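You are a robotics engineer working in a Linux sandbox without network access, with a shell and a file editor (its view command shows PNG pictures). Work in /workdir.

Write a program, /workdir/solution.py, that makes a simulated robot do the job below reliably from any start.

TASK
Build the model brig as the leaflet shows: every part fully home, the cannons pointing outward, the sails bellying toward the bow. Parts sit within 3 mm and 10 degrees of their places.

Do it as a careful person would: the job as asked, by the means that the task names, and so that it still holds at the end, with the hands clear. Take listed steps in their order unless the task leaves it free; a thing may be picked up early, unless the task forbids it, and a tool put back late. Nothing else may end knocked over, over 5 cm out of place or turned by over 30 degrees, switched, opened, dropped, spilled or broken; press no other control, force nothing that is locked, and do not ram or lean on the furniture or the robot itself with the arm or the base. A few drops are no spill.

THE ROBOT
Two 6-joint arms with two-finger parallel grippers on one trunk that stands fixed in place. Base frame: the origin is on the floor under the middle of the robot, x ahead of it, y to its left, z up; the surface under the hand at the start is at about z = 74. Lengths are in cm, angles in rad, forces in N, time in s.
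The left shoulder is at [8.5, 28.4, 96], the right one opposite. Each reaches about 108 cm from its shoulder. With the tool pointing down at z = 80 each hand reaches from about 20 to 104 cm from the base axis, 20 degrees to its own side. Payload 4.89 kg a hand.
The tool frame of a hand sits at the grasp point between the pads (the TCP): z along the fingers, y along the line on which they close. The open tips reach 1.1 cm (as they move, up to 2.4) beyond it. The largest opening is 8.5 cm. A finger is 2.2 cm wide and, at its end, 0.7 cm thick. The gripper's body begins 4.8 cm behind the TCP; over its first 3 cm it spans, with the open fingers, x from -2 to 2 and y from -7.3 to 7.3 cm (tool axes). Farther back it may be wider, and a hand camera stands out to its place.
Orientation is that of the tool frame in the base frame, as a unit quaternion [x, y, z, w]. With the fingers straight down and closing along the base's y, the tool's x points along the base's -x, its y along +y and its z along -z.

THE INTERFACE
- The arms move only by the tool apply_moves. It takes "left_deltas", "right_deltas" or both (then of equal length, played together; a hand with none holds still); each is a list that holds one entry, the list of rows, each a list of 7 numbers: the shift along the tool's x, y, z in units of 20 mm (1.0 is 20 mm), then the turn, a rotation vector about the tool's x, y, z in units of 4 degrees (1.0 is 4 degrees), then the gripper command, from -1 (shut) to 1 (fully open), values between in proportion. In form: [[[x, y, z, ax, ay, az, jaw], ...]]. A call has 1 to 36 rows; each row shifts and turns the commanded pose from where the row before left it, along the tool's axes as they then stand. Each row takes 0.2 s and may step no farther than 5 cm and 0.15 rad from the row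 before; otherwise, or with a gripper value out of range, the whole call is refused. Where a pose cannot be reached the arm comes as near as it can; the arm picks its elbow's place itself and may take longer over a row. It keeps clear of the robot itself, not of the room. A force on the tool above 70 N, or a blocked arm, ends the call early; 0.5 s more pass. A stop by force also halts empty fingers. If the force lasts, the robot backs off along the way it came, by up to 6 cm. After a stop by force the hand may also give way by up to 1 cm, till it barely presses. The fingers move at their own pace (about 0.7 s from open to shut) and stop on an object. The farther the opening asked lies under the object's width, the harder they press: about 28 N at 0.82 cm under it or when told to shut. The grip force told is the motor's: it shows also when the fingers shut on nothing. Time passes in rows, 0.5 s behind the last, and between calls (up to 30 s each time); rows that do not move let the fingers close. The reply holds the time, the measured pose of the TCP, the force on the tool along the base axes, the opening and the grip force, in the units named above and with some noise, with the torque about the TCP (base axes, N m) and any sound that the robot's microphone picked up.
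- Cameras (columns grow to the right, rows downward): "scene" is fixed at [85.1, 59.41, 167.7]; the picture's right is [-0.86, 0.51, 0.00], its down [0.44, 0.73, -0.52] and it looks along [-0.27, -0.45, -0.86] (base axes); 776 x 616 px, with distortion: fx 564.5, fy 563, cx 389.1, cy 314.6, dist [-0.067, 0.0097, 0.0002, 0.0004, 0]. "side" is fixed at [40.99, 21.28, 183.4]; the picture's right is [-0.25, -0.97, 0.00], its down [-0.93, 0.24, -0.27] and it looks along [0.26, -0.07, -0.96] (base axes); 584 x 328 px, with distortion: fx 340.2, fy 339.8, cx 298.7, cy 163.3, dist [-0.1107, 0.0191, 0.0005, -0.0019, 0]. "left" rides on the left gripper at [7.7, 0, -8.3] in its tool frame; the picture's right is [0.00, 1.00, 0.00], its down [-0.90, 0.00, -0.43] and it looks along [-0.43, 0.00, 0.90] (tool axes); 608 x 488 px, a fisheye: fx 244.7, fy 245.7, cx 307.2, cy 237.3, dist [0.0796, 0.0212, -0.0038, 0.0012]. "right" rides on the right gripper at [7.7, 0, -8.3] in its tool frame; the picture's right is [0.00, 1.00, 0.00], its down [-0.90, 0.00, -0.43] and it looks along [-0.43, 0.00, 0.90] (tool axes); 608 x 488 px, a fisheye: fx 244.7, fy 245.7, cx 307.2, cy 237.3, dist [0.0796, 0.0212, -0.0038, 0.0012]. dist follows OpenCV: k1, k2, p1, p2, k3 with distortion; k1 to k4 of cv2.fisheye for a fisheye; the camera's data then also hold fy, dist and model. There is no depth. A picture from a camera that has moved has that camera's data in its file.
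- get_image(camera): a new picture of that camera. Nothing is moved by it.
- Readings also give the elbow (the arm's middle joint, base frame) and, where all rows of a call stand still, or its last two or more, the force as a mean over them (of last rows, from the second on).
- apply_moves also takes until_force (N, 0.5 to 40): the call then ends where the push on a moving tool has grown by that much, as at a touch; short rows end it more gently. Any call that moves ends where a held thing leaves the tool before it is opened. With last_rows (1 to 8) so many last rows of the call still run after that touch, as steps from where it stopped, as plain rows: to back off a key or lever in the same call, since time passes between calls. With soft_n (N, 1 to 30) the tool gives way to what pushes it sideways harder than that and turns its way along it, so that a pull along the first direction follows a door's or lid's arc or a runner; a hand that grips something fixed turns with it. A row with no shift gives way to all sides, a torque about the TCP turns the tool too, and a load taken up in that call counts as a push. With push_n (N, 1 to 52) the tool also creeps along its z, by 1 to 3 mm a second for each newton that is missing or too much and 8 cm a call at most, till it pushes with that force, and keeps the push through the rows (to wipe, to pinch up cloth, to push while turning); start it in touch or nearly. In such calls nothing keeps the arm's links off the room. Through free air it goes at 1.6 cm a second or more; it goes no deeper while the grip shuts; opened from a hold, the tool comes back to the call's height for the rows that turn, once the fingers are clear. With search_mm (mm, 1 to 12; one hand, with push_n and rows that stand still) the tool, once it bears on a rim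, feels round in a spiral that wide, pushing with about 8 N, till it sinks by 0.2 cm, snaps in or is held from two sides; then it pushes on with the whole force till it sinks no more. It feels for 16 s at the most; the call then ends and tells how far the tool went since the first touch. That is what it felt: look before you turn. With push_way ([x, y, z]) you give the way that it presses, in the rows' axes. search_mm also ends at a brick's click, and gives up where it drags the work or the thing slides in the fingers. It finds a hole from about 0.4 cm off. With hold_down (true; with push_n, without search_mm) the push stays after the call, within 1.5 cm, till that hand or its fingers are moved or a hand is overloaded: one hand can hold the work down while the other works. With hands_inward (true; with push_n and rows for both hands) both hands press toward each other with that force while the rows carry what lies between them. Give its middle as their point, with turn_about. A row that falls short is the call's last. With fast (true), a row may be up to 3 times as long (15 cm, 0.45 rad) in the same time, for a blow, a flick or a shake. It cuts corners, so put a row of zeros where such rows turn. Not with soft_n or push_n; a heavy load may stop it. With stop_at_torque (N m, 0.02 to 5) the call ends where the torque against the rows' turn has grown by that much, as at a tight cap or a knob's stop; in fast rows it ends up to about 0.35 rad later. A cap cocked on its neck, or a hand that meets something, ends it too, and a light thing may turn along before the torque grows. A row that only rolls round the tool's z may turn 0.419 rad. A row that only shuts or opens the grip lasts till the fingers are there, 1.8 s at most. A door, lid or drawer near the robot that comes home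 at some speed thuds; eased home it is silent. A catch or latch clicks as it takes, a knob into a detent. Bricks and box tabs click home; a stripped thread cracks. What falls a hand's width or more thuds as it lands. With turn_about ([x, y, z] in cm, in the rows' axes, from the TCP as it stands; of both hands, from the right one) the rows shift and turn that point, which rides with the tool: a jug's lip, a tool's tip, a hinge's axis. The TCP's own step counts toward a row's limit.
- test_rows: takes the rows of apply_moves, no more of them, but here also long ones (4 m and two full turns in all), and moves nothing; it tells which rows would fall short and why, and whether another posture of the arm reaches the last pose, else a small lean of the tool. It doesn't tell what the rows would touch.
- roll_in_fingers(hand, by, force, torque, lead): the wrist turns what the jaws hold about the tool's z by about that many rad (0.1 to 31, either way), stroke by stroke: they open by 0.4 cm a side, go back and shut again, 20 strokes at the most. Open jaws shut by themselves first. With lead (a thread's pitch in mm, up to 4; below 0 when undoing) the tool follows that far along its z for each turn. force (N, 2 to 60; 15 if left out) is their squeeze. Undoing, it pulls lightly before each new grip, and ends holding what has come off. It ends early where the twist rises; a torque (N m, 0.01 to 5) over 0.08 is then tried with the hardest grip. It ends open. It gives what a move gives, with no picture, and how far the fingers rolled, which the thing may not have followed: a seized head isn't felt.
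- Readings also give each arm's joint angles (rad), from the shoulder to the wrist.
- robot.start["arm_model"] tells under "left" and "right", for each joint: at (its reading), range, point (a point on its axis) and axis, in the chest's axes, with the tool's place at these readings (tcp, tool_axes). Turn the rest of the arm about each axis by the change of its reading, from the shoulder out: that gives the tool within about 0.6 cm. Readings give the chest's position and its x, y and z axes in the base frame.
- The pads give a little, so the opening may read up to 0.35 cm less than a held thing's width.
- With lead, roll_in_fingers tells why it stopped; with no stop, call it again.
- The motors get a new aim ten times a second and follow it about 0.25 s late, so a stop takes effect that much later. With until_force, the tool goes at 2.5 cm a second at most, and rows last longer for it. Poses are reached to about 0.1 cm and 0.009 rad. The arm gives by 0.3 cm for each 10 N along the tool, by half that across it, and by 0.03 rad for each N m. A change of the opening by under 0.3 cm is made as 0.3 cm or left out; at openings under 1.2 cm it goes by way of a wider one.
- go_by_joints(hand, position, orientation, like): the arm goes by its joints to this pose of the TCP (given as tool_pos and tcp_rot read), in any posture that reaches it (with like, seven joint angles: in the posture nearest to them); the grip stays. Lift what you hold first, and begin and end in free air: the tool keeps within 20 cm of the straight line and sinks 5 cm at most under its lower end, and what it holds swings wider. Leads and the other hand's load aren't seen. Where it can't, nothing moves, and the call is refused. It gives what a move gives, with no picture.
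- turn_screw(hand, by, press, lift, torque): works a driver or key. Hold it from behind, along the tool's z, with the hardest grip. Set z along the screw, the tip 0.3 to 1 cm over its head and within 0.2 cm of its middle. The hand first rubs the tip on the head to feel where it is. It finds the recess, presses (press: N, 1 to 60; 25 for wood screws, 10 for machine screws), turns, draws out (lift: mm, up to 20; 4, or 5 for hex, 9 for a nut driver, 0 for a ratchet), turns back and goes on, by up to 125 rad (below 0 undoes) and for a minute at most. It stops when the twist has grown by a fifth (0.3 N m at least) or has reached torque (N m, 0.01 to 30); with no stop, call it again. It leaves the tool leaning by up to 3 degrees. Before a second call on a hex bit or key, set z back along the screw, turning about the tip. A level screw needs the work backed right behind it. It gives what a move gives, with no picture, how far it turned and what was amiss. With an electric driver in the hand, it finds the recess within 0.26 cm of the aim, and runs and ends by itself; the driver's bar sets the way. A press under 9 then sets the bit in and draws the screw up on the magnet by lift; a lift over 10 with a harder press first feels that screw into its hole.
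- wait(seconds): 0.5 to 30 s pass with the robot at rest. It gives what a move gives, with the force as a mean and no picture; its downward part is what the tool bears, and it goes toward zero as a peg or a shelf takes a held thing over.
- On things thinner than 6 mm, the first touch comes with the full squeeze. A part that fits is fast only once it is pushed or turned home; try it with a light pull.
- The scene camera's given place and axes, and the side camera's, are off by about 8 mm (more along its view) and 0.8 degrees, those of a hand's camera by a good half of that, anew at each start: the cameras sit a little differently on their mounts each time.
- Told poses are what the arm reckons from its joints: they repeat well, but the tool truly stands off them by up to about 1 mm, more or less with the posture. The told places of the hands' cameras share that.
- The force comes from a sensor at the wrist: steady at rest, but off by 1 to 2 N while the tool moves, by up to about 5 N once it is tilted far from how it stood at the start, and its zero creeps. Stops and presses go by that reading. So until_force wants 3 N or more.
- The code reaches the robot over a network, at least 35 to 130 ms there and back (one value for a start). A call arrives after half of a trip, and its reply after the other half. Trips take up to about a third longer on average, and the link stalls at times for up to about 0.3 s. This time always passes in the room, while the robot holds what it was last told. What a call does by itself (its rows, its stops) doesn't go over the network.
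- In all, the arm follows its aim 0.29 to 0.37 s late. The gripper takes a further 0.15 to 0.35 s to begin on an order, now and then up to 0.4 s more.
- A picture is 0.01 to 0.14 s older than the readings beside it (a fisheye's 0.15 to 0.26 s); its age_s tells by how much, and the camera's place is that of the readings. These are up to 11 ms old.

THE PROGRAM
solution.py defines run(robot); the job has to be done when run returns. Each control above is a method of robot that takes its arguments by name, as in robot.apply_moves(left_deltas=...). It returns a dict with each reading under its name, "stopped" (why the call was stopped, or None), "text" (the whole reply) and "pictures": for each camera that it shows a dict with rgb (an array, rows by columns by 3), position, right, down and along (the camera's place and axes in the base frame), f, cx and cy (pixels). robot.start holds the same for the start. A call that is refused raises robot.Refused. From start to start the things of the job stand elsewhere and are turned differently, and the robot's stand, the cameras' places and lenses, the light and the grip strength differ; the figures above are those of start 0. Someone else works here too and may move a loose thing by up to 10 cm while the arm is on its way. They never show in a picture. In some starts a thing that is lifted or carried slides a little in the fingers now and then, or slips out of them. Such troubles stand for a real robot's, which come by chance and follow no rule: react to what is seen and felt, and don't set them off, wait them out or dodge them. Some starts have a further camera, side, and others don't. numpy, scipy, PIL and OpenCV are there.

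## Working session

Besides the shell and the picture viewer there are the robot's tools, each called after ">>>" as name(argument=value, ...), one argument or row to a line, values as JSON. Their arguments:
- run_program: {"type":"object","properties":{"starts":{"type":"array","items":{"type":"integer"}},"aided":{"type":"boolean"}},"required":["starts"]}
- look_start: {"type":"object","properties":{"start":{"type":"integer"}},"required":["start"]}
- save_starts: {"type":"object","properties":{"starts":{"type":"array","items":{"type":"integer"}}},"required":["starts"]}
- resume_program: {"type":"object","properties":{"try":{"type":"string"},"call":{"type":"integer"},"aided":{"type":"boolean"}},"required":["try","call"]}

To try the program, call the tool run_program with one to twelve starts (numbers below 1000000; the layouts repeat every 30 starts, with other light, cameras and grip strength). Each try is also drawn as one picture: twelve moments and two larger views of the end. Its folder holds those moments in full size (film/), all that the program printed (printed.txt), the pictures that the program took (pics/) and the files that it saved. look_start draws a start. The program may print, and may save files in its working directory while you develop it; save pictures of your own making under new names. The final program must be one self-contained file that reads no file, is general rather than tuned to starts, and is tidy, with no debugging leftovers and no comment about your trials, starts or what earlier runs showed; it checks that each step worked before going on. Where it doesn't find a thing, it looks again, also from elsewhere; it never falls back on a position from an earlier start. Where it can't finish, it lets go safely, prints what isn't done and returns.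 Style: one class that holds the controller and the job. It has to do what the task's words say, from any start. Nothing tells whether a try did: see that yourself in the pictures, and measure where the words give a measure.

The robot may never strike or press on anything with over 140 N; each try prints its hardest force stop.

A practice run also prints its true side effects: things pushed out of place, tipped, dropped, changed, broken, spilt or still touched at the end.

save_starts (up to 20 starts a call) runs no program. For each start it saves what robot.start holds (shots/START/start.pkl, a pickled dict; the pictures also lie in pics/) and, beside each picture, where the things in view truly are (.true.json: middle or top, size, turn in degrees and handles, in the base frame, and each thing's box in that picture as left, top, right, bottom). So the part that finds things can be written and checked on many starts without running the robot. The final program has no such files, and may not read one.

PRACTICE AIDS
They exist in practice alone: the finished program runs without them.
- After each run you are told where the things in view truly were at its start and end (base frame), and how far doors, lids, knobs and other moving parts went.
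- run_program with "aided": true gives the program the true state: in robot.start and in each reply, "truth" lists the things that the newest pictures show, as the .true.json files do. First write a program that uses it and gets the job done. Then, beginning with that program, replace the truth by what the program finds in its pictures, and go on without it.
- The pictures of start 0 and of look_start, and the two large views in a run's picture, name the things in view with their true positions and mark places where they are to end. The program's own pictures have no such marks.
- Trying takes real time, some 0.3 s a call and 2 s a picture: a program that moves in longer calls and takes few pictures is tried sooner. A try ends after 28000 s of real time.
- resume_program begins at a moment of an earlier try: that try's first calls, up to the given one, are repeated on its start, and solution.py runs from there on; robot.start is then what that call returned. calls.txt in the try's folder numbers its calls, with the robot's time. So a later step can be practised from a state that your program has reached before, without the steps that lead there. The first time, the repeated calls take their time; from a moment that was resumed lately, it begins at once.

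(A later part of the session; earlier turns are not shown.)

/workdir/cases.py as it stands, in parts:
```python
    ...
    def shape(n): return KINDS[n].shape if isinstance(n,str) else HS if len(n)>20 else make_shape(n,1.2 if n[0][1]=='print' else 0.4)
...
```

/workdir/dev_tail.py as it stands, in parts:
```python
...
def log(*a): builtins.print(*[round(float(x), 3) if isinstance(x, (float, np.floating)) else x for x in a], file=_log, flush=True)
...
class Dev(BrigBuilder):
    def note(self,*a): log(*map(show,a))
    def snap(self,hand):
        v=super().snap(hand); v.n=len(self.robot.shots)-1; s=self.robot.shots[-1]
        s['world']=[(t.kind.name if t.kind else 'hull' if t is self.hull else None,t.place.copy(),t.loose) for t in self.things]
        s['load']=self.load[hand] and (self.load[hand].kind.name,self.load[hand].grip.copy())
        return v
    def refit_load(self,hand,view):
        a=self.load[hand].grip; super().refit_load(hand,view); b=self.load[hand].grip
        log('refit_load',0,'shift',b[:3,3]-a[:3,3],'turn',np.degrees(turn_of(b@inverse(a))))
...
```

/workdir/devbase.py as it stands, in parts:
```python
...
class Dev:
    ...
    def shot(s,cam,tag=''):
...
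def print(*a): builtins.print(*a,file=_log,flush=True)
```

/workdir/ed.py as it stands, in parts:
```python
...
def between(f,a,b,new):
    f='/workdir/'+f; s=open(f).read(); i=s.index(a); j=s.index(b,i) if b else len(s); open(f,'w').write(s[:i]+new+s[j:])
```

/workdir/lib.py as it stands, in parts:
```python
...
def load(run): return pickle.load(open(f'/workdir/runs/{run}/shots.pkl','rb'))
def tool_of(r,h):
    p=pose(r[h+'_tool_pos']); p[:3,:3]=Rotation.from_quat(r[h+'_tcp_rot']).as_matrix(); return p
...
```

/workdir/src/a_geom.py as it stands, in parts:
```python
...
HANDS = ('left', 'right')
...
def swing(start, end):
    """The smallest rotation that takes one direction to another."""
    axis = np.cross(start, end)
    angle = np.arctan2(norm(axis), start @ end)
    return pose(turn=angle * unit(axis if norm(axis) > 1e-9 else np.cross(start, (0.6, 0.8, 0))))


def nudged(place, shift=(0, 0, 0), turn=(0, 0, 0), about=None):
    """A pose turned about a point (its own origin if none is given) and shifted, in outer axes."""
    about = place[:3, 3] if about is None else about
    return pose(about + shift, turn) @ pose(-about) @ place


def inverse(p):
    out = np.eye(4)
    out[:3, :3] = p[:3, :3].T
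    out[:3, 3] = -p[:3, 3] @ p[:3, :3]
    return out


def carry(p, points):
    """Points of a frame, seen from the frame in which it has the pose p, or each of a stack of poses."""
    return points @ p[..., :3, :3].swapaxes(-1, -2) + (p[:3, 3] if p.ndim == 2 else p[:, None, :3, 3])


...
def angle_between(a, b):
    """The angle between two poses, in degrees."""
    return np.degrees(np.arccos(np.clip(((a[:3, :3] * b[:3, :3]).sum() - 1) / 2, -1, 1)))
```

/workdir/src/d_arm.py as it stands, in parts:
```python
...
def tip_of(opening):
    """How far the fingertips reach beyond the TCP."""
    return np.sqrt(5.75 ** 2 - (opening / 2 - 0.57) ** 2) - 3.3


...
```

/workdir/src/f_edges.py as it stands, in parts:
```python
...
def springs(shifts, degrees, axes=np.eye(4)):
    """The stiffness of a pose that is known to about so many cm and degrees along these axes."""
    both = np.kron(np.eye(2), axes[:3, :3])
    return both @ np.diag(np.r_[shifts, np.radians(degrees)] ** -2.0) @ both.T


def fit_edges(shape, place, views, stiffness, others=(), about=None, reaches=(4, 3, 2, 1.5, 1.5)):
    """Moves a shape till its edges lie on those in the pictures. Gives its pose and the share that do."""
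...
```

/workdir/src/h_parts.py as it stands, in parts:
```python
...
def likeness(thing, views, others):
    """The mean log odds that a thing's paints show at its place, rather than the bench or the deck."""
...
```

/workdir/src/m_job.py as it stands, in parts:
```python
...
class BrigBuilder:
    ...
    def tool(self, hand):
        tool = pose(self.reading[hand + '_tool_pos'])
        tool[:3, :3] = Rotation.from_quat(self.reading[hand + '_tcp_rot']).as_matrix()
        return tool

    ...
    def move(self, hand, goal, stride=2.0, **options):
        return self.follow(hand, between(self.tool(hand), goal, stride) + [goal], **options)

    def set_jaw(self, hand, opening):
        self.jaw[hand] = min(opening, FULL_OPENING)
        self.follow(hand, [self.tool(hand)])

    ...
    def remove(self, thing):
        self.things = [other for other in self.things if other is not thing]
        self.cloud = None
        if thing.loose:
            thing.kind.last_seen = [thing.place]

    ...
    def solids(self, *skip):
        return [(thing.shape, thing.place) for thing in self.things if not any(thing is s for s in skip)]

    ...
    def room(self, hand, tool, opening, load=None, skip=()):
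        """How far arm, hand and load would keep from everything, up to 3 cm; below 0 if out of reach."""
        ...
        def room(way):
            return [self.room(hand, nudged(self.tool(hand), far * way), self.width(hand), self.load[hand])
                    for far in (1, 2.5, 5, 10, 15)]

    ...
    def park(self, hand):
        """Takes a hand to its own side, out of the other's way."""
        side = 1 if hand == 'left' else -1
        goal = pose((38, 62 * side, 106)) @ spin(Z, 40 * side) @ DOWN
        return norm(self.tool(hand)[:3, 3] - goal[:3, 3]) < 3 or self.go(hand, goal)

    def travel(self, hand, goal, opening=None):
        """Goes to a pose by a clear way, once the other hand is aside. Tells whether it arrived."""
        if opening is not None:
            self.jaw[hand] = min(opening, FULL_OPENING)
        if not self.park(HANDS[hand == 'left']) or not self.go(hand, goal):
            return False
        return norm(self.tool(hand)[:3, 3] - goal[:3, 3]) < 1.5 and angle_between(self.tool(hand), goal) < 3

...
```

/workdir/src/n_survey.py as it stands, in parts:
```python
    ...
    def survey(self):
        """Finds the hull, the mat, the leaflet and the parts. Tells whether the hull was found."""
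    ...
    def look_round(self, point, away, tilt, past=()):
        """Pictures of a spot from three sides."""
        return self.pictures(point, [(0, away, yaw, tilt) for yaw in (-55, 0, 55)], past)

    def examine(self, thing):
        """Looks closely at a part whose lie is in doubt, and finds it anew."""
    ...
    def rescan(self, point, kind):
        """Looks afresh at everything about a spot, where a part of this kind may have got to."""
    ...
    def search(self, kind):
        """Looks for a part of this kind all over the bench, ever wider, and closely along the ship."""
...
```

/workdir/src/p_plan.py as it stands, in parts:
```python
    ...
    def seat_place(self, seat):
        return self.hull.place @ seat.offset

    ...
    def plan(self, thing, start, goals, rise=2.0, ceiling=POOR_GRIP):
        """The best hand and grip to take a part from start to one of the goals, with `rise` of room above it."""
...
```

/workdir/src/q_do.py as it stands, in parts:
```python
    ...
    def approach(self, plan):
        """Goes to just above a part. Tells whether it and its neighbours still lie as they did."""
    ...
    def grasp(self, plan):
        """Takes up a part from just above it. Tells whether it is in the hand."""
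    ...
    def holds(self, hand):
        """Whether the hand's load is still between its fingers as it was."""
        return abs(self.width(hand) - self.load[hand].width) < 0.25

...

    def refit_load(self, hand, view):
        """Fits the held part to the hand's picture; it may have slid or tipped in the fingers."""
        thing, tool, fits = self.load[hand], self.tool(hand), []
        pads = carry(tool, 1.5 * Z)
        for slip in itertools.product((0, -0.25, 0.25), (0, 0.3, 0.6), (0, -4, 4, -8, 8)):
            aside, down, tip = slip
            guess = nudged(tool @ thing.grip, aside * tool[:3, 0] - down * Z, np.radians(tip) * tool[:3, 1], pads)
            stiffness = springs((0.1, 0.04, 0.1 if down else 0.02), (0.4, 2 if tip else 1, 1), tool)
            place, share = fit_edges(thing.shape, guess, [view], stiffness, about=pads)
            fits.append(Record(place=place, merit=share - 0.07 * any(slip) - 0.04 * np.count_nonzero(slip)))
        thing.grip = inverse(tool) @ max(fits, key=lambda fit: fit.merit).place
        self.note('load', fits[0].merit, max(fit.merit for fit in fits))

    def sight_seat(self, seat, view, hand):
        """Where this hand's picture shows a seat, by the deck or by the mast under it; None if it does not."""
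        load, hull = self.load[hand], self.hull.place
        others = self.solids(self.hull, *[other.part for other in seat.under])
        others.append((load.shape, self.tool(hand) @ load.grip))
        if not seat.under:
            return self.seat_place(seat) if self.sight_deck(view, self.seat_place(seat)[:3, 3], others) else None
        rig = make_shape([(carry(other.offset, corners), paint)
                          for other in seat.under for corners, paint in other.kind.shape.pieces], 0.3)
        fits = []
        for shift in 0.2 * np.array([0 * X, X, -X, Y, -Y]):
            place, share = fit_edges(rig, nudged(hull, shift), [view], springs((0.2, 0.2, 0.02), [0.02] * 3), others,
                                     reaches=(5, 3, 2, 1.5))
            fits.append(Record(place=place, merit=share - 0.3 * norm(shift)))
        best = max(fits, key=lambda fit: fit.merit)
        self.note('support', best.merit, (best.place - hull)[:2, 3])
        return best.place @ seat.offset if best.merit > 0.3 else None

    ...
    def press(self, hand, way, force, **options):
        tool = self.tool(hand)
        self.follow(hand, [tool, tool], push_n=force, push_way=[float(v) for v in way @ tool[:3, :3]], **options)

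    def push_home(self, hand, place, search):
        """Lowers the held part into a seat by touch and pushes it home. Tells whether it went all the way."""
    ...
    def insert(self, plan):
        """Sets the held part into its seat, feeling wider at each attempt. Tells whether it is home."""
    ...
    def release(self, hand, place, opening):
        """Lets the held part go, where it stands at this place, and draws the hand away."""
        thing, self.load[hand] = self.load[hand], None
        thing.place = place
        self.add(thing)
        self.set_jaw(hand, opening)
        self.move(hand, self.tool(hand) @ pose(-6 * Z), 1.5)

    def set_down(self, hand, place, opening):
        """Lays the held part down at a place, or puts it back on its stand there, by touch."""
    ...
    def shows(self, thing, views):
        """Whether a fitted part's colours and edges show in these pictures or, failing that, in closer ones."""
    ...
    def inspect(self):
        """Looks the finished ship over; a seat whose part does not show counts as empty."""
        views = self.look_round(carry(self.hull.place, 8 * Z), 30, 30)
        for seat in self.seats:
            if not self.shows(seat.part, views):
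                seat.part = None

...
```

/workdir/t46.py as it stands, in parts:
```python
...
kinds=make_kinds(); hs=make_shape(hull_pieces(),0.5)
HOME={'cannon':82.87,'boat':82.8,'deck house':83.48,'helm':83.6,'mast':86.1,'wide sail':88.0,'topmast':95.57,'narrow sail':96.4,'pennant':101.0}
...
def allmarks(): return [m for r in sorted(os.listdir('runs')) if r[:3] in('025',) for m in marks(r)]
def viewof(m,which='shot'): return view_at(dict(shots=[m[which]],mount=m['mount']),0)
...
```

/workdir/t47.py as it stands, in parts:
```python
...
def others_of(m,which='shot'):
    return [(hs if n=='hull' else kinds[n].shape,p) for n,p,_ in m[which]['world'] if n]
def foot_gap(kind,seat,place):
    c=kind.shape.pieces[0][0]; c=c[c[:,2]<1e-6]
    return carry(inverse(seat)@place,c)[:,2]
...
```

```bash
cd /workdir && cat > t48.py <<'E'
from t47 import *
rows=collections.defaultdict(list)
for m in allmarks():
    s=m['shot']; k=kinds[m['name']]; tool=tool_of(s['last'],s['cam']); g=s['load'][1]; v=viewof(m); t=m['truth']; oth=others_of(m)
    seat=min((s['seat']@x for x in k.variants),key=lambda p:angle_between(p,tool@g)); pads=carry(tool,1.5*Z)
    b,sb=fit_edges(k.shape,seat,[v],springs((0.08,0.08,0.02),(0.6,1,1),seat),oth,about=seat[:3,3])
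    fits=[]
    for tip in range(-16,17,4):
        p,sh=fit_edges(k.shape,nudged(tool@g,0*X,np.radians(tip)*tool[:3,1],pads),[v],springs((0.15,0.04,0.05),(0.4,3,1),tool),oth,about=pads); fits.append((sh,tip,p))
    sc,_,c=max(fits,key=lambda f:f[0])
    gap=(inverse(seat)@tool@g)[2,3]
    z=t['centre'][2]-HOME[m['name']] if t else gap
    rows[m['name']].append((sb-sc,sb,z,t['tilt'] if t else -1,gap,(inverse(seat)@b)[2,3],foot_gap(k,seat,c).max(),m['run']+':'+str(m['i'])+s['stage'][0]))
for n,r in rows.items():
    home=sorted(x for x in r if x[2]<0.15 and x[3]<4); no=sorted((x for x in r if not(x[2]<0.15 and x[3]<4)),reverse=True)
    print(n,len(home),len(no),'home share min/med',min(x[1] for x in home).round(2),np.median([x[1] for x in home]).round(2))
    for lab,rr in (('home',home[:3]),('NOT ',no[:4])):
        for x in rr: print('   ',lab,'d %.2f sh %.2f true %.1f tilt %d gap %.2f homez %.2f fitgap %.2f %s'%x)
E
python3 t48.py
```

```text
cannon 57 22 home share min/med 0.31 0.39
    home d -0.08 sh 0.39 true 0.0 tilt 1 gap 0.16 homez 0.00 fitgap 0.26 75:41s
    home d -0.08 sh 0.34 true 0.0 tilt 0 gap -0.03 homez 0.00 fitgap 0.33 64:43p
    home d -0.07 sh 0.41 true 0.0 tilt 0 gap 0.01 homez 0.00 fitgap 0.20 92:28p
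    NOT  d -0.05 sh 0.35 true 0.2 tilt 1 gap -0.09 homez 0.01 fitgap 0.24 78:47p
    NOT  d -0.07 sh 0.39 true 0.0 tilt 6 gap 0.34 homez 0.01 fitgap 0.34 75:40t
    NOT  d -0.11 sh 0.30 true 0.5 tilt 0 gap 0.52 homez -0.00 fitgap 0.53 64:27t
    NOT  d -0.12 sh 0.30 true 0.6 tilt 1 gap 0.65 homez 0.00 fitgap 0.64 89:27t
boat 9 10 home share min/med 0.56 0.67
    home d -0.01 sh 0.56 true 0.0 tilt 1 gap -0.04 homez 0.00 fitgap -0.00 98:61t
    home d -0.01 sh 0.68 true 0.0 tilt 0 gap -0.06 homez 0.01 fitgap 0.04 92:52p
    home d -0.01 sh 0.62 true 0.0 tilt 1 gap -0.02 homez 0.01 fitgap 0.04 92:51t
    NOT  d -0.15 sh 0.42 true 0.3 tilt 12 gap 0.14 homez 0.01 fitgap 0.71 75:58s
    NOT  d -0.16 sh 0.41 true 0.3 tilt 10 gap 0.26 homez 0.01 fitgap 0.60 98:59p
    NOT  d -0.17 sh 0.36 true 0.3 tilt 11 gap -0.02 homez 0.01 fitgap 0.45 78:62p
    NOT  d -0.19 sh 0.41 true 0.3 tilt 12 gap 0.11 homez 0.01 fitgap 0.67 75:59p
deck house 12 7 home share min/med 0.59 0.65
    home d -0.03 sh 0.70 true 0.0 tilt 0 gap -0.09 homez -0.03 fitgap -0.06 64:60t
    home d -0.02 sh 0.60 true 0.0 tilt 0 gap -0.05 homez -0.00 fitgap -0.02 78:72t
    home d -0.01 sh 0.59 true 0.0 tilt 0 gap -0.09 homez -0.01 fitgap -0.03 78:73p
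    NOT  d -0.23 sh 0.38 true 0.3 tilt 8 gap 0.45 homez 0.00 fitgap 0.66 78:69t
    NOT  d -0.25 sh 0.39 true 0.3 tilt 8 gap 0.19 homez 0.01 fitgap 0.60 78:70p
    NOT  d -0.38 sh 0.30 true 0.6 tilt 0 gap 0.50 homez 0.00 fitgap 0.54 92:59t
    NOT  d -0.39 sh 0.30 true 0.6 tilt 1 gap 0.44 homez 0.01 fitgap 0.53 92:60p
helm 12 5 home share min/med 0.45 0.53
    home d -0.03 sh 0.46 true 0.1 tilt 0 gap -0.07 homez 0.00 fitgap 0.31 64:66s
    home d -0.02 sh 0.58 true 0.0 tilt 0 gap -0.01 homez -0.00 fitgap 0.00 92:68p
    home d -0.02 sh 0.45 true 0.0 tilt 0 gap -0.07 homez 0.00 fitgap 0.08 64:67p
    NOT  d -0.03 sh 0.47 true 0.7 tilt 0 gap 0.56 homez 0.01 fitgap 0.60 98:71t
    NOT  d -0.09 sh 0.36 true 0.6 tilt 0 gap 0.57 homez 0.00 fitgap 0.59 78:77t
    NOT  d -0.11 sh 0.37 true 0.6 tilt 0 gap 0.51 homez 0.00 fitgap 0.53 89:72p
    NOT  d -0.14 sh 0.34 true 0.6 tilt 0 gap 0.53 homez 0.00 fitgap 0.53 89:71t
mast 24 15 home share min/med 0.44 0.54
    home d -0.09 sh 0.44 true 0.0 tilt 0 gap -0.07 homez -0.00 fitgap -0.06 64:72p
    home d -0.07 sh 0.44 true 0.0 tilt 0 gap -0.07 homez -0.00 fitgap -0.06 64:71t
    home d -0.03 sh 0.49 true 0.0 tilt 1 gap -0.31 homez 0.00 fitgap -0.28 64:82p
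    NOT  d -0.17 sh 0.29 true 1.9 tilt 0 gap 1.72 homez 0.00 fitgap 1.73 64:80t
    NOT  d -0.24 sh 0.26 true 2.2 tilt 1 gap 1.96 homez 0.00 fitgap 1.99 64:77s
    NOT  d -0.24 sh 0.24 true 2.2 tilt 1 gap 1.97 homez 0.00 fitgap 1.99 64:78p
    NOT  d -0.25 sh 0.24 true 2.2 tilt 1 gap 2.06 homez 0.00 fitgap 2.08 64:76t
wide sail 24 0 home share min/med 0.53 0.57
    home d -0.13 sh 0.58 true 0.0 tilt 0 gap -0.14 homez -0.02 fitgap -0.13 98:88t
    home d -0.13 sh 0.57 true 0.0 tilt 0 gap -0.14 homez -0.02 fitgap -0.13 98:89p
    home d -0.12 sh 0.53 true 0.0 tilt 0 gap -0.02 homez -0.01 fitgap -0.10 75:93t
topmast 31 3 home share min/med 0.48 0.59
    home d -0.04 sh 0.49 true -0.1 tilt 0 gap -0.18 homez -0.00 fitgap -0.17 98:101t
    home d -0.04 sh 0.57 true -0.1 tilt 1 gap -0.07 homez 0.00 fitgap -0.06 92:108p
    home d -0.04 sh 0.59 true -0.1 tilt 0 gap -0.07 homez -0.00 fitgap -0.08 64:118p
    NOT  d -0.24 sh 0.26 true 1.3 tilt 1 gap 1.22 homez 0.00 fitgap 1.22 98:99p
    NOT  d -0.24 sh 0.26 true 1.4 tilt 1 gap 1.22 homez 0.00 fitgap 1.23 98:98t
    NOT  d -0.32 sh 0.25 true 1.2 tilt 0 gap 1.15 homez 0.00 fitgap 1.17 92:106t
narrow sail 24 8 home share min/med 0.43 0.56
    home d -0.13 sh 0.43 true 0.0 tilt 1 gap -0.21 homez 0.01 fitgap -0.20 78:124p
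    home d -0.12 sh 0.57 true 0.0 tilt 1 gap -0.16 homez -0.00 fitgap -0.16 64:128p
    home d -0.11 sh 0.50 true 0.0 tilt 1 gap -0.11 homez -0.00 fitgap -0.15 92:123p
    NOT  d -0.47 sh 0.11 true 3.0 tilt 1 gap 2.91 homez -0.00 fitgap 2.89 89:119t
    NOT  d -0.49 sh 0.15 true 3.0 tilt 1 gap 2.85 homez -0.00 fitgap 2.90 75:119p
    NOT  d -0.50 sh 0.16 true 3.0 tilt 1 gap 2.88 homez 0.00 fitgap 2.91 98:119p
    NOT  d -0.50 sh 0.16 true 3.0 tilt 1 gap 2.91 homez -0.00 fitgap 2.92 98:117t
pennant 26 0 home share min/med 0.24 0.5
    home d -0.24 sh 0.43 true -0.0 tilt -1 gap -0.05 homez -0.00 fitgap 0.01 98:127p
    home d -0.18 sh 0.43 true -0.0 tilt -1 gap -0.03 homez -0.00 fitgap 0.10 98:126t
    home d -0.17 sh 0.35 true -0.1 tilt -1 gap -0.07 homez -0.01 fitgap -0.07 64:141p
```

```bash
cd /workdir && cat ed.py && ls runs | tr '\n' ' ' && df -h . | tail -1 && python3 - <<'E'
from ed import *
f='src/q_do.py'
s=open(f).read()
a=s.index('    def refit_load'); b=s.index('    def sight_seat')
s=s[:a]+'''    def refit_load(self, hand, view):
        """Fits the held part to the hand's picture; it may have slid or tipped in the fingers."""
        thing, tool, fits = self.load[hand], self.tool(hand), []
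        pads = carry(tool, 1.5 * Z)
        slips = np.array(list(itertools.product(range(-1, 2), range(-1, 6), range(-4, 5))))
        for slip in slips[abs(slips).sum(1) <= 5]:
            aside, down, tip = slip * (0.25, 0.3, np.radians(4))
            guess = nudged(tool @ thing.grip, aside * tool[:3, 0] - down * Z, tip * tool[:3, 1], pads)
            stiffness = springs((0.1, 0.04, 0.1 if down else 0.02), (0.4, 2 if tip else 1, 1), tool)
            place, share = fit_edges(thing.shape, guess, [view], stiffness, self.solids(), pads)
            fits.append(Record(place=place, merit=share - 0.07 * any(slip) - 0.04 * np.count_nonzero(slip)))
            self.note(fits[-1].__dict__.update(slip=slip))
        thing.grip = inverse(tool) @ max(fits, key=lambda fit: fit.merit).place
        self.note('load', *[f'{f.slip} {f.merit:.2f}' for f in sorted(fits, key=lambda fit: -fit.merit)[:3]])

'''+s[b:]
open(f,'w').write(s)
E
sed -i 's/    def note(self,\*a): log(\*map(show,a))/    def note(self,*a):\n        if a[0] is not None: log(*map(show,a))/' dev_tail.py
cat > t49.py <<'E'
from t47 import *
class B(BrigBuilder):
    def __init__(s,shot):
        s.reading=shot['last']; n,g=shot['load']; h=shot['cam']; s.load={h:Record(kind=kinds[n],shape=kinds[n].shape,grip=g)}
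        s.things=[Record(shape=hs if n=='hull' else kinds[n].shape,place=p) for n,p,_ in shot['world'] if n]
    def note(s,*a):
        if a[0]: s.said=a[1:]
if __name__=='__main__':
  for m in sorted(allmarks(),key=lambda m:m['name']):
    s=m['shot']
    if s['stage']!='pushed': continue
    b=B(s); h=s['cam']; k=kinds[m['name']]; t=m['truth']; t0=time.time(); g0=(inverse(s['seat'])@b.tool(h)@b.load[h].grip)[2,3]
    b.refit_load(h,viewof(m)); g=foot_gap(k,s['seat'],b.tool(h)@b.load[h].grip).max(); z=t['centre'][2]-HOME[m['name']] if t else 0
    if g>0.08 or z>0.12 or '[0 0 0]' not in b.said[0]:
        print(m['run'],m['i'],m['name'],f"true {z:.1f} tilt {t['tilt'] if t else -1} gap {g0:.2f} -> {g:.2f}",*b.said,f'{time.time()-t0:.1f}s')
E
python3 t49.py
```

```text
def sub(f,a,b):
    f='/workdir/'+f; s=open(f).read(); assert s.count(a)==1,(f,a,s.count(a)); open(f,'w').write(s.replace(a,b))
def between(f,a,b,new):
    f='/workdir/'+f; s=open(f).read(); i=s.index(a); j=s.index(b,i) if b else len(s); open(f,'w').write(s[:i]+new+s[j:])
002_start1 004_start0 005_start0 006_start0 006_start10 006_start3 007_start0 008_start0 009_start0 009_start1 010_start0 010_start1 010_start7 010_start9 011_start1 012_start33 012_start34 012_start35 012_start36 012_start42 012_start44 012_start45 012_start47 012_start50 012_start53 012_start56 012_start58 013_start33 013_start34 013_start35 013_start45 014_start33 014_start37 014_start44 014_start46 014_start47 014_start50 015_start3 016_start3 017_start33 017_start46 018_start31 018_start32 019_start67 019_start72 019_start74 019_start76 019_start77 019_start80 020_start63 020_start66 020_start69 020_start73 020_start82 020_start83 020_start84 020_start85 021_start60 021_start62 021_start64 021_start65 021_start68 021_start87 021_start88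 021_start89 022_start63 022_start66 022_start69 022_start73 022_start83 022_start84 023_start70 023_start71 023_start75 023_start78 023_start79 023_start81 024_start90 024_start91 024_start92 024_start93 024_start94 024_start95 024_start96 024_start97 024_start98 024_start99 025_start64 025_start75 025_start78 025_start89 025_start92 025_start98 /dev/vda        252G  6.1G   76G   8% /
75 59 boat true 0.3 tilt 12 gap 0.11 -> 0.80 [ 0 -1 -1] 0.51 [ 0 -1 -4] 0.50 [ 0 -1 -3] 0.50 2.0s
78 62 boat true 0.3 tilt 11 gap -0.02 -> 0.74 [ 0 -1  3] 0.51 [ 0 -1  4] 0.51 [ 0 -1  2] 0.50 1.9s
98 59 boat true 0.3 tilt 10 gap 0.26 -> 0.63 [0 0 4] 0.46 [0 0 3] 0.46 [0 0 0] 0.44 2.1s
64 48 cannon true 0.4 tilt 0 gap 0.42 -> 0.43 [0 0 0] 0.40 [ 0  0 -1] 0.40 [ 0  0 -2] 0.38 1.3s
75 42 cannon true 0.0 tilt 0 gap 0.14 -> 0.22 [0 0 0] 0.41 [ 0 -1  0] 0.36 [ 0 -1 -4] 0.34 1.3s
78 31 cannon true 0.0 tilt 0 gap 0.14 -> 0.15 [0 0 0] 0.36 [0 1 0] 0.35 [-1  1  0] 0.30 1.2s
78 34 cannon true 0.0 tilt 0 gap 0.10 -> 0.10 [0 0 0] 0.40 [1 0 0] 0.32 [-1  0  0] 0.31 1.2s
78 47 cannon true 0.2 tilt 1 gap -0.09 -> -0.08 [0 0 0] 0.31 [ 0 -1  4] 0.29 [ 0  0 -4] 0.28 1.3s
78 50 cannon true 0.1 tilt 0 gap -0.20 -> -0.17 [0 0 0] 0.33 [ 0  0 -4] 0.28 [-1 -1  0] 0.27 1.2s
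89 42 cannon true 0.6 tilt 0 gap 0.58 -> 0.59 [0 0 0] 0.41 [0 0 2] 0.39 [0 0 1] 0.38 1.3s
98 46 cannon true 0.2 tilt 1 gap 0.26 -> 0.26 [0 0 0] 0.36 [ 0 -1  0] 0.33 [ 1 -1  0] 0.32 1.3s
75 69 deck house true 0.6 tilt 1 gap 0.49 -> 0.55 [0 0 0] 0.66 [ 0  0 -1] 0.56 [0 0 1] 0.55 2.3s
78 70 deck house true 0.3 tilt 8 gap 0.19 -> 0.58 [ 0  0 -1] 0.53 [ 0  0 -2] 0.52 [ 0  0 -3] 0.52 2.2s
92 60 deck house true 0.6 tilt 1 gap 0.44 -> 0.51 [0 0 0] 0.69 [-1  0  0] 0.58 [ 0 -1  0] 0.58 2.3s
89 72 helm true 0.6 tilt 0 gap 0.51 -> 0.52 [0 0 0] 0.48 [ 0  0 -1] 0.35 [0 0 3] 0.35 1.7s
64 78 mast true 2.2 tilt 1 gap 1.97 -> 1.98 [0 0 0] 0.47 [ 0 -1  0] 0.36 [ 1 -1  0] 0.34 2.0s
78 91 mast true 2.2 tilt 1 gap 2.03 -> 2.04 [0 0 0] 0.46 [ 0 -1  0] 0.37 [ 1 -1  0] 0.32 2.0s
89 80 mast true 2.2 tilt 1 gap 2.06 -> 2.07 [0 0 0] 0.63 [ 1 -1  0] 0.53 [-1  0  0] 0.52 2.0s
98 84 mast true 0.0 tilt 0 gap 0.16 -> 0.12 [0 0 0] 0.56 [1 0 0] 0.47 [0 1 0] 0.47 2.0s
75 119 narrow sail true 3.0 tilt 1 gap 2.85 -> 2.87 [0 0 0] 0.63 [1 0 0] 0.53 [ 0  0 -2] 0.53 1.9s
78 129 narrow sail true 0.0 tilt 0 gap -0.47 -> -0.11 [ 0 -1  0] 0.54 [-1 -1  0] 0.50 [ 1 -1  0] 0.50 2.0s
89 121 narrow sail true 3.0 tilt 0 gap 2.87 -> 2.88 [0 0 0] 0.59 [-1  0  0] 0.51 [ 0  0 -1] 0.49 1.8s
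98 119 narrow sail true 3.0 tilt 1 gap 2.88 -> 2.89 [0 0 0] 0.66 [ 0  0 -2] 0.55 [1 0 0] 0.55 1.8s
78 137 pennant true 0.0 tilt 1 gap 0.08 -> 0.09 [0 0 0] 0.50 [0 0 1] 0.41 [0 0 2] 0.40 1.8s
98 127 pennant true 0.0 tilt -1 gap -0.05 -> 0.02 [0 0 2] 0.57 [0 1 0] 0.56 [0 0 0] 0.56 1.9s
78 109 topmast true -0.1 tilt 1 gap 0.39 -> 0.40 [0 0 0] 0.49 [0 1 0] 0.44 [0 2 0] 0.44 2.3s
78 113 topmast true -0.1 tilt 2 gap 0.25 -> 0.30 [0 0 0] 0.48 [0 1 0] 0.37 [0 0 1] 0.37 2.4s
78 119 topmast true -0.1 tilt 1 gap 0.16 -> 0.18 [0 0 0] 0.51 [0 1 0] 0.42 [0 0 1] 0.40 2.5s
98 99 topmast true 1.3 tilt 1 gap 1.22 -> 1.23 [0 0 0] 0.48 [-1  0  0] 0.38 [0 1 0] 0.36 2.3s
98 108 topmast true -0.1 tilt 1 gap 0.46 -> 0.49 [0 0 0] 0.55 [0 1 0] 0.52 [-1  1  0] 0.50 2.4s
```

```bash
cd /workdir && cat > t50.py <<'E'
import glob,re,collections,sys,numpy as np
R=collections.defaultdict(list)
for f in sorted(sum([glob.glob(f'runs/{p}*/log.txt') for p in sys.argv[1:]],[])):
    L=open(f).read().split('INSPECT')
    for st,txt in zip(('release','inspect'),L):
        for n,a,b in re.findall(r'shows ([a-z ]+) ([-\d.]+) ([-\d.]+)',txt):
            a,b=float(a),float(b); R[st,n].append((b,a,b-5*(a-0.25),f[5:8]+'_'+f.split('start')[1].split('/')[0]))
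for k in sorted(R):
    v=sorted(R[k]); print(*k,len(v),'med %.2f sh %.2f like %.2f'%tuple(np.median([x[:3] for x in v],0)),'| low',*['%.2f(%.2f,%.2f %s)'%x for x in v[:4]])
E
python3 t50.py 019 020 021 022 023 025; cat src/i_stray.py
```

```text
inspect boat 20 med 2.30 sh 0.62 like 0.50 | low 1.23(0.52,-0.14 025_78) 1.26(0.52,-0.10 021_65) 1.44(0.52,0.11 021_62) 1.56(0.59,-0.15 025_75)
inspect cannon 80 med 3.57 sh 0.52 like 2.20 | low 1.90(0.35,1.42 019_76) 2.34(0.48,1.18 021_87) 2.35(0.42,1.52 019_67) 2.37(0.48,1.22 019_80)
inspect deck house 20 med 5.17 sh 0.58 like 3.53 | low 4.57(0.53,3.17 019_67) 4.67(0.54,3.24 019_76) 4.73(0.48,3.57 021_62) 4.75(0.55,3.24 019_80)
inspect helm 20 med 1.73 sh 0.44 like 0.86 | low 0.83(0.33,0.41 021_62) 1.02(0.38,0.37 021_65) 1.23(0.34,0.79 021_87) 1.24(0.39,0.56 025_78)
inspect mast 40 med 1.16 sh 0.60 like -0.60 | low 0.57(0.52,-0.76 019_80) 0.62(0.53,-0.79 021_62) 0.74(0.52,-0.63 021_87) 0.74(0.53,-0.64 019_76)
inspect narrow sail 40 med 2.19 sh 0.67 like 0.06 | low 1.36(0.55,-0.15 021_65) 1.46(0.63,-0.42 021_65) 1.52(0.54,0.06 021_62) 1.53(0.62,-0.34 021_62)
inspect pennant 40 med 2.98 sh 0.55 like 1.38 | low 1.99(0.44,1.02 021_62) 2.05(0.43,1.15 019_76) 2.22(0.46,1.17 021_65) 2.23(0.47,1.13 021_87)
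inspect topmast 40 med 4.02 sh 0.64 like 2.21 | low 3.08(0.55,1.60 021_65) 3.23(0.56,1.68 019_67) 3.27(0.58,1.62 021_65) 3.32(0.59,1.64 019_76)
inspect wide sail 40 med 1.99 sh 0.63 like 0.09 | low 1.05(0.55,-0.46 021_65) 1.15(0.56,-0.42 021_62) 1.27(0.49,0.06 021_65) 1.31(0.57,-0.31 019_80)
release boat 35 med 3.72 sh 0.76 like 1.12 | low 1.32(0.47,0.25 025_78) 2.00(0.55,0.52 025_75) 2.68(0.69,0.47 021_65) 2.94(0.66,0.88 025_98)
release cannon 158 med 4.41 sh 0.48 like 3.32 | low 2.49(0.40,1.76 025_75) 2.83(0.45,1.81 023_75) 3.02(0.47,1.91 021_89) 3.07(0.47,1.98 025_75)
release deck house 39 med 5.44 sh 0.61 like 3.60 | low 3.47(0.52,2.11 019_76) 4.34(0.60,2.60 022_73) 4.48(0.67,2.36 021_87) 4.69(0.69,2.48 020_82)
release helm 35 med 2.56 sh 0.56 like 0.97 | low 1.66(0.44,0.71 023_75) 1.83(0.50,0.59 025_98) 1.88(0.50,0.61 023_79) 1.97(0.53,0.56 022_69)
release mast 77 med 1.95 sh 0.56 like 0.47 | low 0.74(0.42,-0.09 022_66) 1.02(0.51,-0.30 021_65) 1.05(0.49,-0.17 025_64) 1.21(0.57,-0.38 021_65)
release narrow sail 60 med 1.60 sh 0.60 like -0.12 | low 0.30(0.45,-0.72 019_76) 0.40(0.43,-0.48 019_80) 0.48(0.47,-0.62 021_62) 0.73(0.56,-0.81 019_80)
release pennant 60 med 1.58 sh 0.43 like 0.75 | low 0.54(0.29,0.32 021_64) 0.72(0.32,0.39 020_84) 0.77(0.34,0.30 023_71) 0.85(0.29,0.64 021_87)
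release topmast 63 med 4.04 sh 0.57 like 2.46 | low -2.09(0.14,-1.54 022_73) -1.96(0.17,-1.58 022_73) 2.19(0.36,1.65 022_73) 3.27(0.50,2.04 019_76)
release wide sail 69 med 1.75 sh 0.63 like -0.17 | low 0.11(0.35,-0.39 019_76) 0.55(0.42,-0.31 019_76) 0.88(0.55,-0.63 020_73) 0.96(0.50,-0.28 019_67)
def distinct(kind, places, scores, most):
    """The best of these poses, leaving out those that lie much like a better one."""
    probes = kind.shape.middle + 0.7 * kind.shape.radius * np.eye(3)
    marks = np.array([carry(places @ variant, probes) for variant in kind.variants])
    kept, left = [], np.argsort(-scores)[:30 * most]
    while len(left) and len(kept) < most:
        kept.append(left[0])
        left = left[norm(marks[:, left] - marks[0, left[0]]).max(2).min(0) > 0.35 * kind.shape.radius]
    return places[kept]


def footing(shape, places, ground, others):
    """For poses near each other: 1 where the shape just touches something, down to 0.4 where it floats or sinks in."""
    points = carry(places, shape.cloud[::len(shape.cloud) // 60])
    depth = ground.height(points) - points[..., 2]
    for other, place in others:
        if norm(points[0] - carry(place, other.middle)).min() < other.radius + 2:
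            outside = distance(other, carry(inverse(place), points.reshape(-1, 3)))
            depth = np.maximum(depth, -outside.reshape(depth.shape))
    return np.interp(abs(depth.max(1) - 0.05), (0.35, 1.2), (1, 0.4))


def scattered(shape, charts, ground, others, count, noise):
    """Poses at random, with the shape's skin on spots over the bench and the things that show its colours."""
    floor = level_grid((ground.low + ground.high) / 2, ground.high - ground.low, 0.5, TABLE_TOP).reshape(-1, 3)
    spots = np.vstack([floor] + [carry(place, other.cloud) for other, place in others])
    spots = spots[((spots[:, :2] > ground.low) & (spots[:, :2] < ground.high)).all(1)].repeat(4, 0)
    spots = np.float32(spots + noise.uniform((-0.4, -0.4, 0.2), (0.4, 0.4, 2.5 + shape.radius / 2), spots.shape))
    odds = evidence_table()[:, np.unique(shape.skin_paint)].max(1)
    weights = np.mean([np.minimum(odds[read_chart(chart, spots)], 2) for chart in charts], 0, float).clip(0.01) ** 4
    places = np.repeat(np.eye(4)[None], count, 0)
    places[:, :3, :3] = Rotation.from_quat(noise.normal(size=(count, 4))).as_matrix()
    places[:, :3, 3] = (noise.choice(spots, count, p=weights / weights.sum())
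                        - carry(places, noise.choice(shape.skin_at, (count, 1)))[:, 0])
    return places


def stray_candidates(kind, views, ground, others):
    """The likeliest lies of a part, bred from random ones and fitted by their edges."""
    charts, noise = [make_chart(view, ground, others) for view in views], np.random.default_rng(0)
    rest, shape = rests_of(kind)[0], kind.shape

    def merit(places):
        return rate(rest, places, charts, 1 / len(charts), 150) * footing(shape, places, ground, others)

    places = scattered(shape, charts, ground, others, 20000, noise)
    scores = np.hstack([rate(rest, batch, charts, 1, 90) for batch in np.split(places, 10)])
    for most, size in zip(np.geomspace(300, 30, 12, dtype=int), np.geomspace(0.4 + shape.radius / 8, 0.12, 12)):
        places = distinct(kind, places, scores, most)
        broods = np.array([shaken_about(place, rest, size, 30, 1, noise) for place in places])
        scores = np.array([merit(brood) for brood in broods])
        places, scores = broods[range(len(broods)), scores.argmax(1)], scores.max(1)

    def fitted(place):
        place, share = fit_edges(shape, place, views, springs([0.5] * 3, [10] * 3), others,
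                                 reaches=(8, 6, 4, 3, 2, 1.5))
        score = merit(place[None])[0]
        return Record(kind=kind, shape=shape, place=place, loose=True, upright=False, rest=rest, sure=False,
                      views=views, share=share, score=score, merit=score * (0.1 + share))

    things = [fitted(place) for place in [*distinct(kind, places, scores, 10), *kind.last_seen]]
    for _ in range(2):
        best = max(things, key=lambda thing: thing.merit)
        things += [fitted(best.place @ pose(part * size))
                   for size in np.diag(np.ptp(shape.corners, axis=0)) for part in (-0.15, -0.075, 0.075, 0.15)]
    return things


def is_aloft(thing):
    """Whether a loose part has come to lie as high as the deck."""
    return not thing.rest.stand and thing.place[2, 3] > DECK_TOP - 1


def find_stray(kind, views, ground, others):
    """Looks for a part that may lie anyhow: on the deck, or propped up by something. None if none shows."""
    things = stray_candidates(kind, views, ground, others)
    best = max(things, key=lambda thing: thing.merit)
    return best if best.share > 0.37 and best.score > 2 else None
```

```bash
cd /workdir && python3 - <<'E'
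from ed import *
f='src/q_do.py'
between(f,'    def push_home','    def insert','''    def push_home(self, hand, place, search):
        """Lowers the held part into a seat by touch and pushes it home. Tells whether it went in."""
        thing, up = self.load[hand], place[:3, 2]
        foot, engaged = thing.shape.corners[thing.shape.corners[:, 2] == 0], 0.2 + thing.kind.depth / 3

        def gap():
            return carry(inverse(place) @ self.tool(hand) @ thing.grip, foot)[:, 2].max()

        self.move(hand, nudged(self.tool(hand), -(gap() + 0.5) * up), 0.1 + thing.kind.depth / 20, until_force=6)
        self.note('touch', gap())
        if gap() > 0.2 and self.holds(hand):
            self.press(hand, -up, 12, search_mm=search)
            self.note('searched', gap())
        for force in (15, 30):
            if not self.holds(hand):
                break
            self.press(hand, -up, force)
            self.press(hand, -up, 2)
            self.refit_load(hand, self.snap(hand))
            self.note('pushed', force, gap())
            if not 0.12 < gap() < engaged:
                break
        return self.holds(hand) and gap() < engaged

''')
between(f,'    def shows','    # ---- the build','''    def shows(self, thing, views, bar=0.0):
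        """How far a fitted part's colours and edges show above this bar, in these pictures or else in closer ones."""
        def clarity(views):
            share = fit_edges(thing.shape, thing.place, views, springs([0.08] * 3, (1, 1, 2)), self.solids(thing))[1]
            self.note('shows', thing.kind.name, share, likeness(thing, views, self.solids()) + 5 * (share - 0.25), bar)
            return max(likeness(thing, views, self.solids()) + 5 * (share - 0.25) - bar, 0)

        return clarity(views) or clarity(self.look_round(carry(thing.place, thing.shape.middle), 20, 25))

    def pat_down(self, hand, thing):
        """Presses on a part in a pocket with the shut fingertips. Tells whether its top is where it should be."""
        tool = swing(self.tool(hand)[:3, 2], -Z) @ self.tool(hand)
        tool[:3, 3] = carry(thing.place, (thing.shape.corners[:, 2].max() + tip_of(0)) * Z)
        self.set_jaw(hand, 0)
        if self.room(hand, tool, 0, skip=[thing]) < 0.7 or not self.travel(hand, nudged(tool, 1.2 * Z)):
            return True
        self.move(hand, nudged(tool, -0.6 * Z), 0.12, until_force=8)
        proud = (self.tool(hand) - tool)[2, 3]
        self.note('proud', thing.kind.name, proud)
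        self.move(hand, nudged(tool, 4 * Z))
        return abs(proud) < 0.25

    def confirm(self, hand, thing):
        """Looks at a part just left in its seat and, if that is shallow, feels it. Tells whether it is home."""
        thing.clarity = self.shows(thing, [self.snap(hand)])
        return thing.clarity > 0 and (thing.kind.depth > 1 or self.pat_down(hand, thing))

    def carry_out(self, plan):
        """Takes a part to its seat, or to where it is laid down on the way. Tells whether that worked."""
        thing, hand = plan.thing, plan.hand
        if not self.approach(plan) or not self.grasp(plan):
            return False
        if plan.seat and self.insert(plan):
            self.release(hand, self.seat_place(plan.seat), plan.release)
            if self.confirm(hand, thing):
                thing.loose, plan.seat.part = False, thing
            else:
                self.examine(thing)
            return not thing.loose
        self.set_down(hand, *((thing.place, plan.opening) if plan.seat else (plan.goal, plan.release)))
        if self.load[hand]:
            self.load[hand], lost = None, self.tool(hand)[:3, 3]
            self.set_jaw(hand, 4)
            self.rescan(lost, thing.kind)
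            self.search(thing.kind)
        return not plan.seat

''')
between(f,'    def inspect',None,'''    def inspect(self):
        """Looks the ship over from the top down; a seat whose part does not show is empty. Tells whether none is."""
        views, borne = self.look_round(carry(self.hull.place, 8 * Z), 30, 30), set()
        for seat in self.seats[::-1]:
            if id(seat) in borne or self.shows(seat.part, views, seat.part.clarity / 4):
                borne.update(map(id, seat.under))
            else:
                self.remove(seat.part)
                seat.part = None
        return all(seat.part for seat in self.seats)

    def build(self):
        try:
            for _ in range(2 if self.survey() else 0):
                if not all(map(self.fill, self.steps)) or self.inspect():
                    break
        except self.robot.Refused as refusal:
            print('The robot refused a move:', refusal)
        for hand in HANDS:
            if self.load[hand]:
                self.set_down(hand, self.load[hand].place, 0)
            self.park(hand)
        undone = [seat.kind.name for seat in self.seats if seat.part is None]
        print('Not fitted: ' + ', '.join(undone) if undone else 'The brig is built.')
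''')
E
python3 t45.py 024_start98 | head -14; cat sumlog.py; grep -B25 -A12 'shows topmast 0.14' runs/022_start73/log.txt | cut -c1-170
```

```text
cannon 4
   lat    med 0.20  low  high 0.11(98) 0.19(98) 0.21(98) 0.39(98)
   dz     med 0.04  low -0.54(98) -0.09(98) 0.17(98) 0.21(98)  high -0.54(98) -0.09(98) 0.17(98) 0.21(98)
   tilt   med 2.84  low  high 0.70(98) 1.98(98) 3.69(98) 4.50(98)
   yaw    med 1.04  low  high 0.30(98) 0.63(98) 1.45(98) 2.82(98)
   share  med 0.58  low 0.37(98) 0.51(98) 0.65(98) 0.69(98)  high
   like   med 1.32  low 0.39(98) 0.61(98) 2.03(98) 2.08(98)  high
boat 1
   lat    med 0.07  low  high 0.07(98)
   dz     med 0.08  low 0.08(98)  high 0.08(98)
   tilt   med 8.86  low  high 8.86(98)
   yaw    med 0.30  low  high 0.30(98)
   share  med 0.78  low 0.78(98)  high
   like   med 0.64  low 0.64(98)  high
import sys,re
full='-v' in sys.argv
def sq(l): return re.sub(r'\s+',' ',l).replace('[ ','[').replace(' ]',']')
for run in [a for a in sys.argv[1:] if a!='-v']:
    print('##',run); line=''; odd=False; t=0
    def flush():
        if line and (full or odd): print(line)
    for l in open(f'runs/{run}/log.txt'):
        l=sq(l.rstrip()); w=l.split()
        if not w: continue
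        if l.startswith('====='):
            flush(); m=re.search(r'===== (\D+) (SEAT|RELAY) \[.*\] (left|right) cost (\S+) w (\S+)',l); line=f't{t} {m[1]} {m[2][0]} {m[3][0]} c{float(m[4]):.1f} w{m[5]}:'; odd=False
        elif l.startswith(' ['):
            m=re.search(r't=(\d+)',l); t=m[1] if m else t
            if re.search(r' w [-\d.]+ \S',l):
                msg=re.split(r' w [-\d.]+ ',l)[-1]
                if 'it sank and' not in msg and 'as much as was asked' not in msg and 'search' not in msg and 'felt' not in msg: line+=f' STOP{w[0]}'+msg[:80]; odd=True
        elif w[0]=='approach': line+=f' A{float(w[1]):.2f}'; odd|=float(w[1])<0.3
        elif w[0]=='load': slid=float(w[2])>float(w[1]); line+=f' L{float(w[1]):.2f}'+(f'>{float(w[2]):.2f}' if slid else ''); odd|=slid or float(w[1])<0.25
        elif w[0]=='refit_load': line+=l[l.index('['):l.index(']')+1] if not slid else l[l.index('['):]
        elif w[0]=='shows': line+=f' H{float(w[-1]):.1f}'; odd|=float(w[-1])<0
        elif w[0] in('hull','calibrated'): line+=f' {w[0]} {w[1]}'; odd|=float(w[1])<0.65
        elif w[0]=='INSPECT': flush(); line='INSPECT'; odd=False
        elif w[0]=='rims': line+=f' R{w[1]}/{float(w[2]):.2f}'; odd|=float(w[2])<0.3
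        elif w[0]=='support': line+=f' S{float(w[1]):.2f}'; odd|=float(w[1])<0.25
        elif w[0] in('touch','searched','repushed'): line+=f' {w[0][0]}{float(w[1]):.2f}'; odd|=w[0]=='repushed' and not -0.8<float(w[1])<0.3 or w[0]=='searched'
        elif w[0]=='pushed': line+=f' p{w[1]}:{float(w[2]):.2f}'; odd|=not -0.3<float(w[2])<0.1
        elif w[0]=='seated':
            m=re.search(r' ([\d.]+) (\[.*?\]) (\[.*\])',l); line+=f' H{float(m[1]):.2f}{m[2]}'+(m[3] if max(abs(float(x)) for x in m[3][1:-1].split())>2 else ''); odd|=float(m[1])<0.25 or max(abs(float(x)) for x in m[2][1:-1].split())>0.2
        elif w[0]=='found':
            if 'EXAMINE' in line or 'RESCAN' in line or 'SWEEP' in line and 'SEAT' in line: line+=' F:'+re.sub(r'\] \[.*\]',']',l[7:])
        elif w[0]=='DISCOVER': pass
        elif w[0]=='EXAMINE': line+=' EXAMINE'
        elif w[0]=='SWEEP' and not line: pass
        elif w[0]=='cpu': flush(); line=''; print('end t',t,l)
        else: line+=' '+l[:150]; odd=True
    flush()
refit_load 0 shift [0.02 0.01 0.  ] turn [-0.05 -0.11  0.17]
support 0.156 [-0.08  0.06]
REFIND_SHIP
  [492] t=1017 r 8  [ 77.7    4.44 106.83] F [0.0, -1.1, -0.4] w 0.6 
  [493] picture 140 right
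  [494] t=1020 r 12  [ 77.71   8.93 106.85] F [-0.2, -1.6, -0.5] w 0.6 
  [495] picture 141 right
rims 161 0.615 [-0.05  0.48  0.   -0.   -0.   -0.  ]
rims 64 0.444 [-0.03 -0.18 -0.    0.    0.   -0.  ]
  [496] t=1022 r 8  [ 74.94  -3.61 103.9 ] F [0.5, -0.6, -0.4] w 0.6 
  [497] picture 142 right
load 0.571 0.571
refit_load 0 shift [ 0.   -0.01  0.  ] turn [0.02 0.03 0.16]
support 0.148 [0.03 0.09]
  [498] t=1025 r 6  [ 75.05  -3.56 101.73] F [-0.4, -1.1, -0.3] w 0.6 
  [499] t=1026 r 5  [ 74.97  -3.52 101.78] F [-0.2, -0.7, -0.3] w 0.6 
  [500] t=1028 r 5  [ 74.94  -3.55 101.74] F [-0.1, -0.9, -0.1] w 0.6 
  [501] t=1032 r 15 {'until_force': 6} [74.94 -3.57 99.47] F [-0.1, -0.6, -0.6] w 0.6 
touch -0.476
  [502] t=1033 r 2 {'push_n': 15} [74.96 -3.58 98.29] F [0.0, -0.6, -0.4] w 0.6 
  [503] t=1034 r 2 {'push_n': 2} [74.95 -3.57 98.07] F [0.2, -0.7, -0.5] w 0.6 
pushed 15 -1.876
  [504] t=1035 r 1  [74.95 -3.57 98.07] F [0.2, -0.7, -0.3] w 1.48 
  [505] t=1037 r 5  [ 74.96  -3.57 104.11] F [0.0, -0.8, -0.3] w 1.48 
  [506] picture 143 right
shows topmast 0.141 -2.086
  [507] t=1041 r 15  [ 76.18  -5.25 109.43] F [-0.2, -1.1, -0.5] w 1.48 
  [508] picture 144 right
  [509] t=1043 r 9  [ 76.95  -3.58 109.45] F [-0.2, -2.0, -0.1] w 1.48 
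  [510] picture 145 right
  [511] t=1046 r 9  [ 76.24  -1.9  109.42] F [-0.2, -1.5, -0.4] w 1.48 
  [512] picture 146 right
shows topmast 0.174 -1.957
RESCAN
  [513] t=1048 r 6  [72.51 -6.82 97.71] F [0.7, -1.1, -0.3] w 1.48 
  [514] picture 147 right
  [515] t=1051 r 12  [85.98 -8.22 93.73] F [0.2, -1.2, -0.2] w 1.48 
  [516] picture 148 right
```

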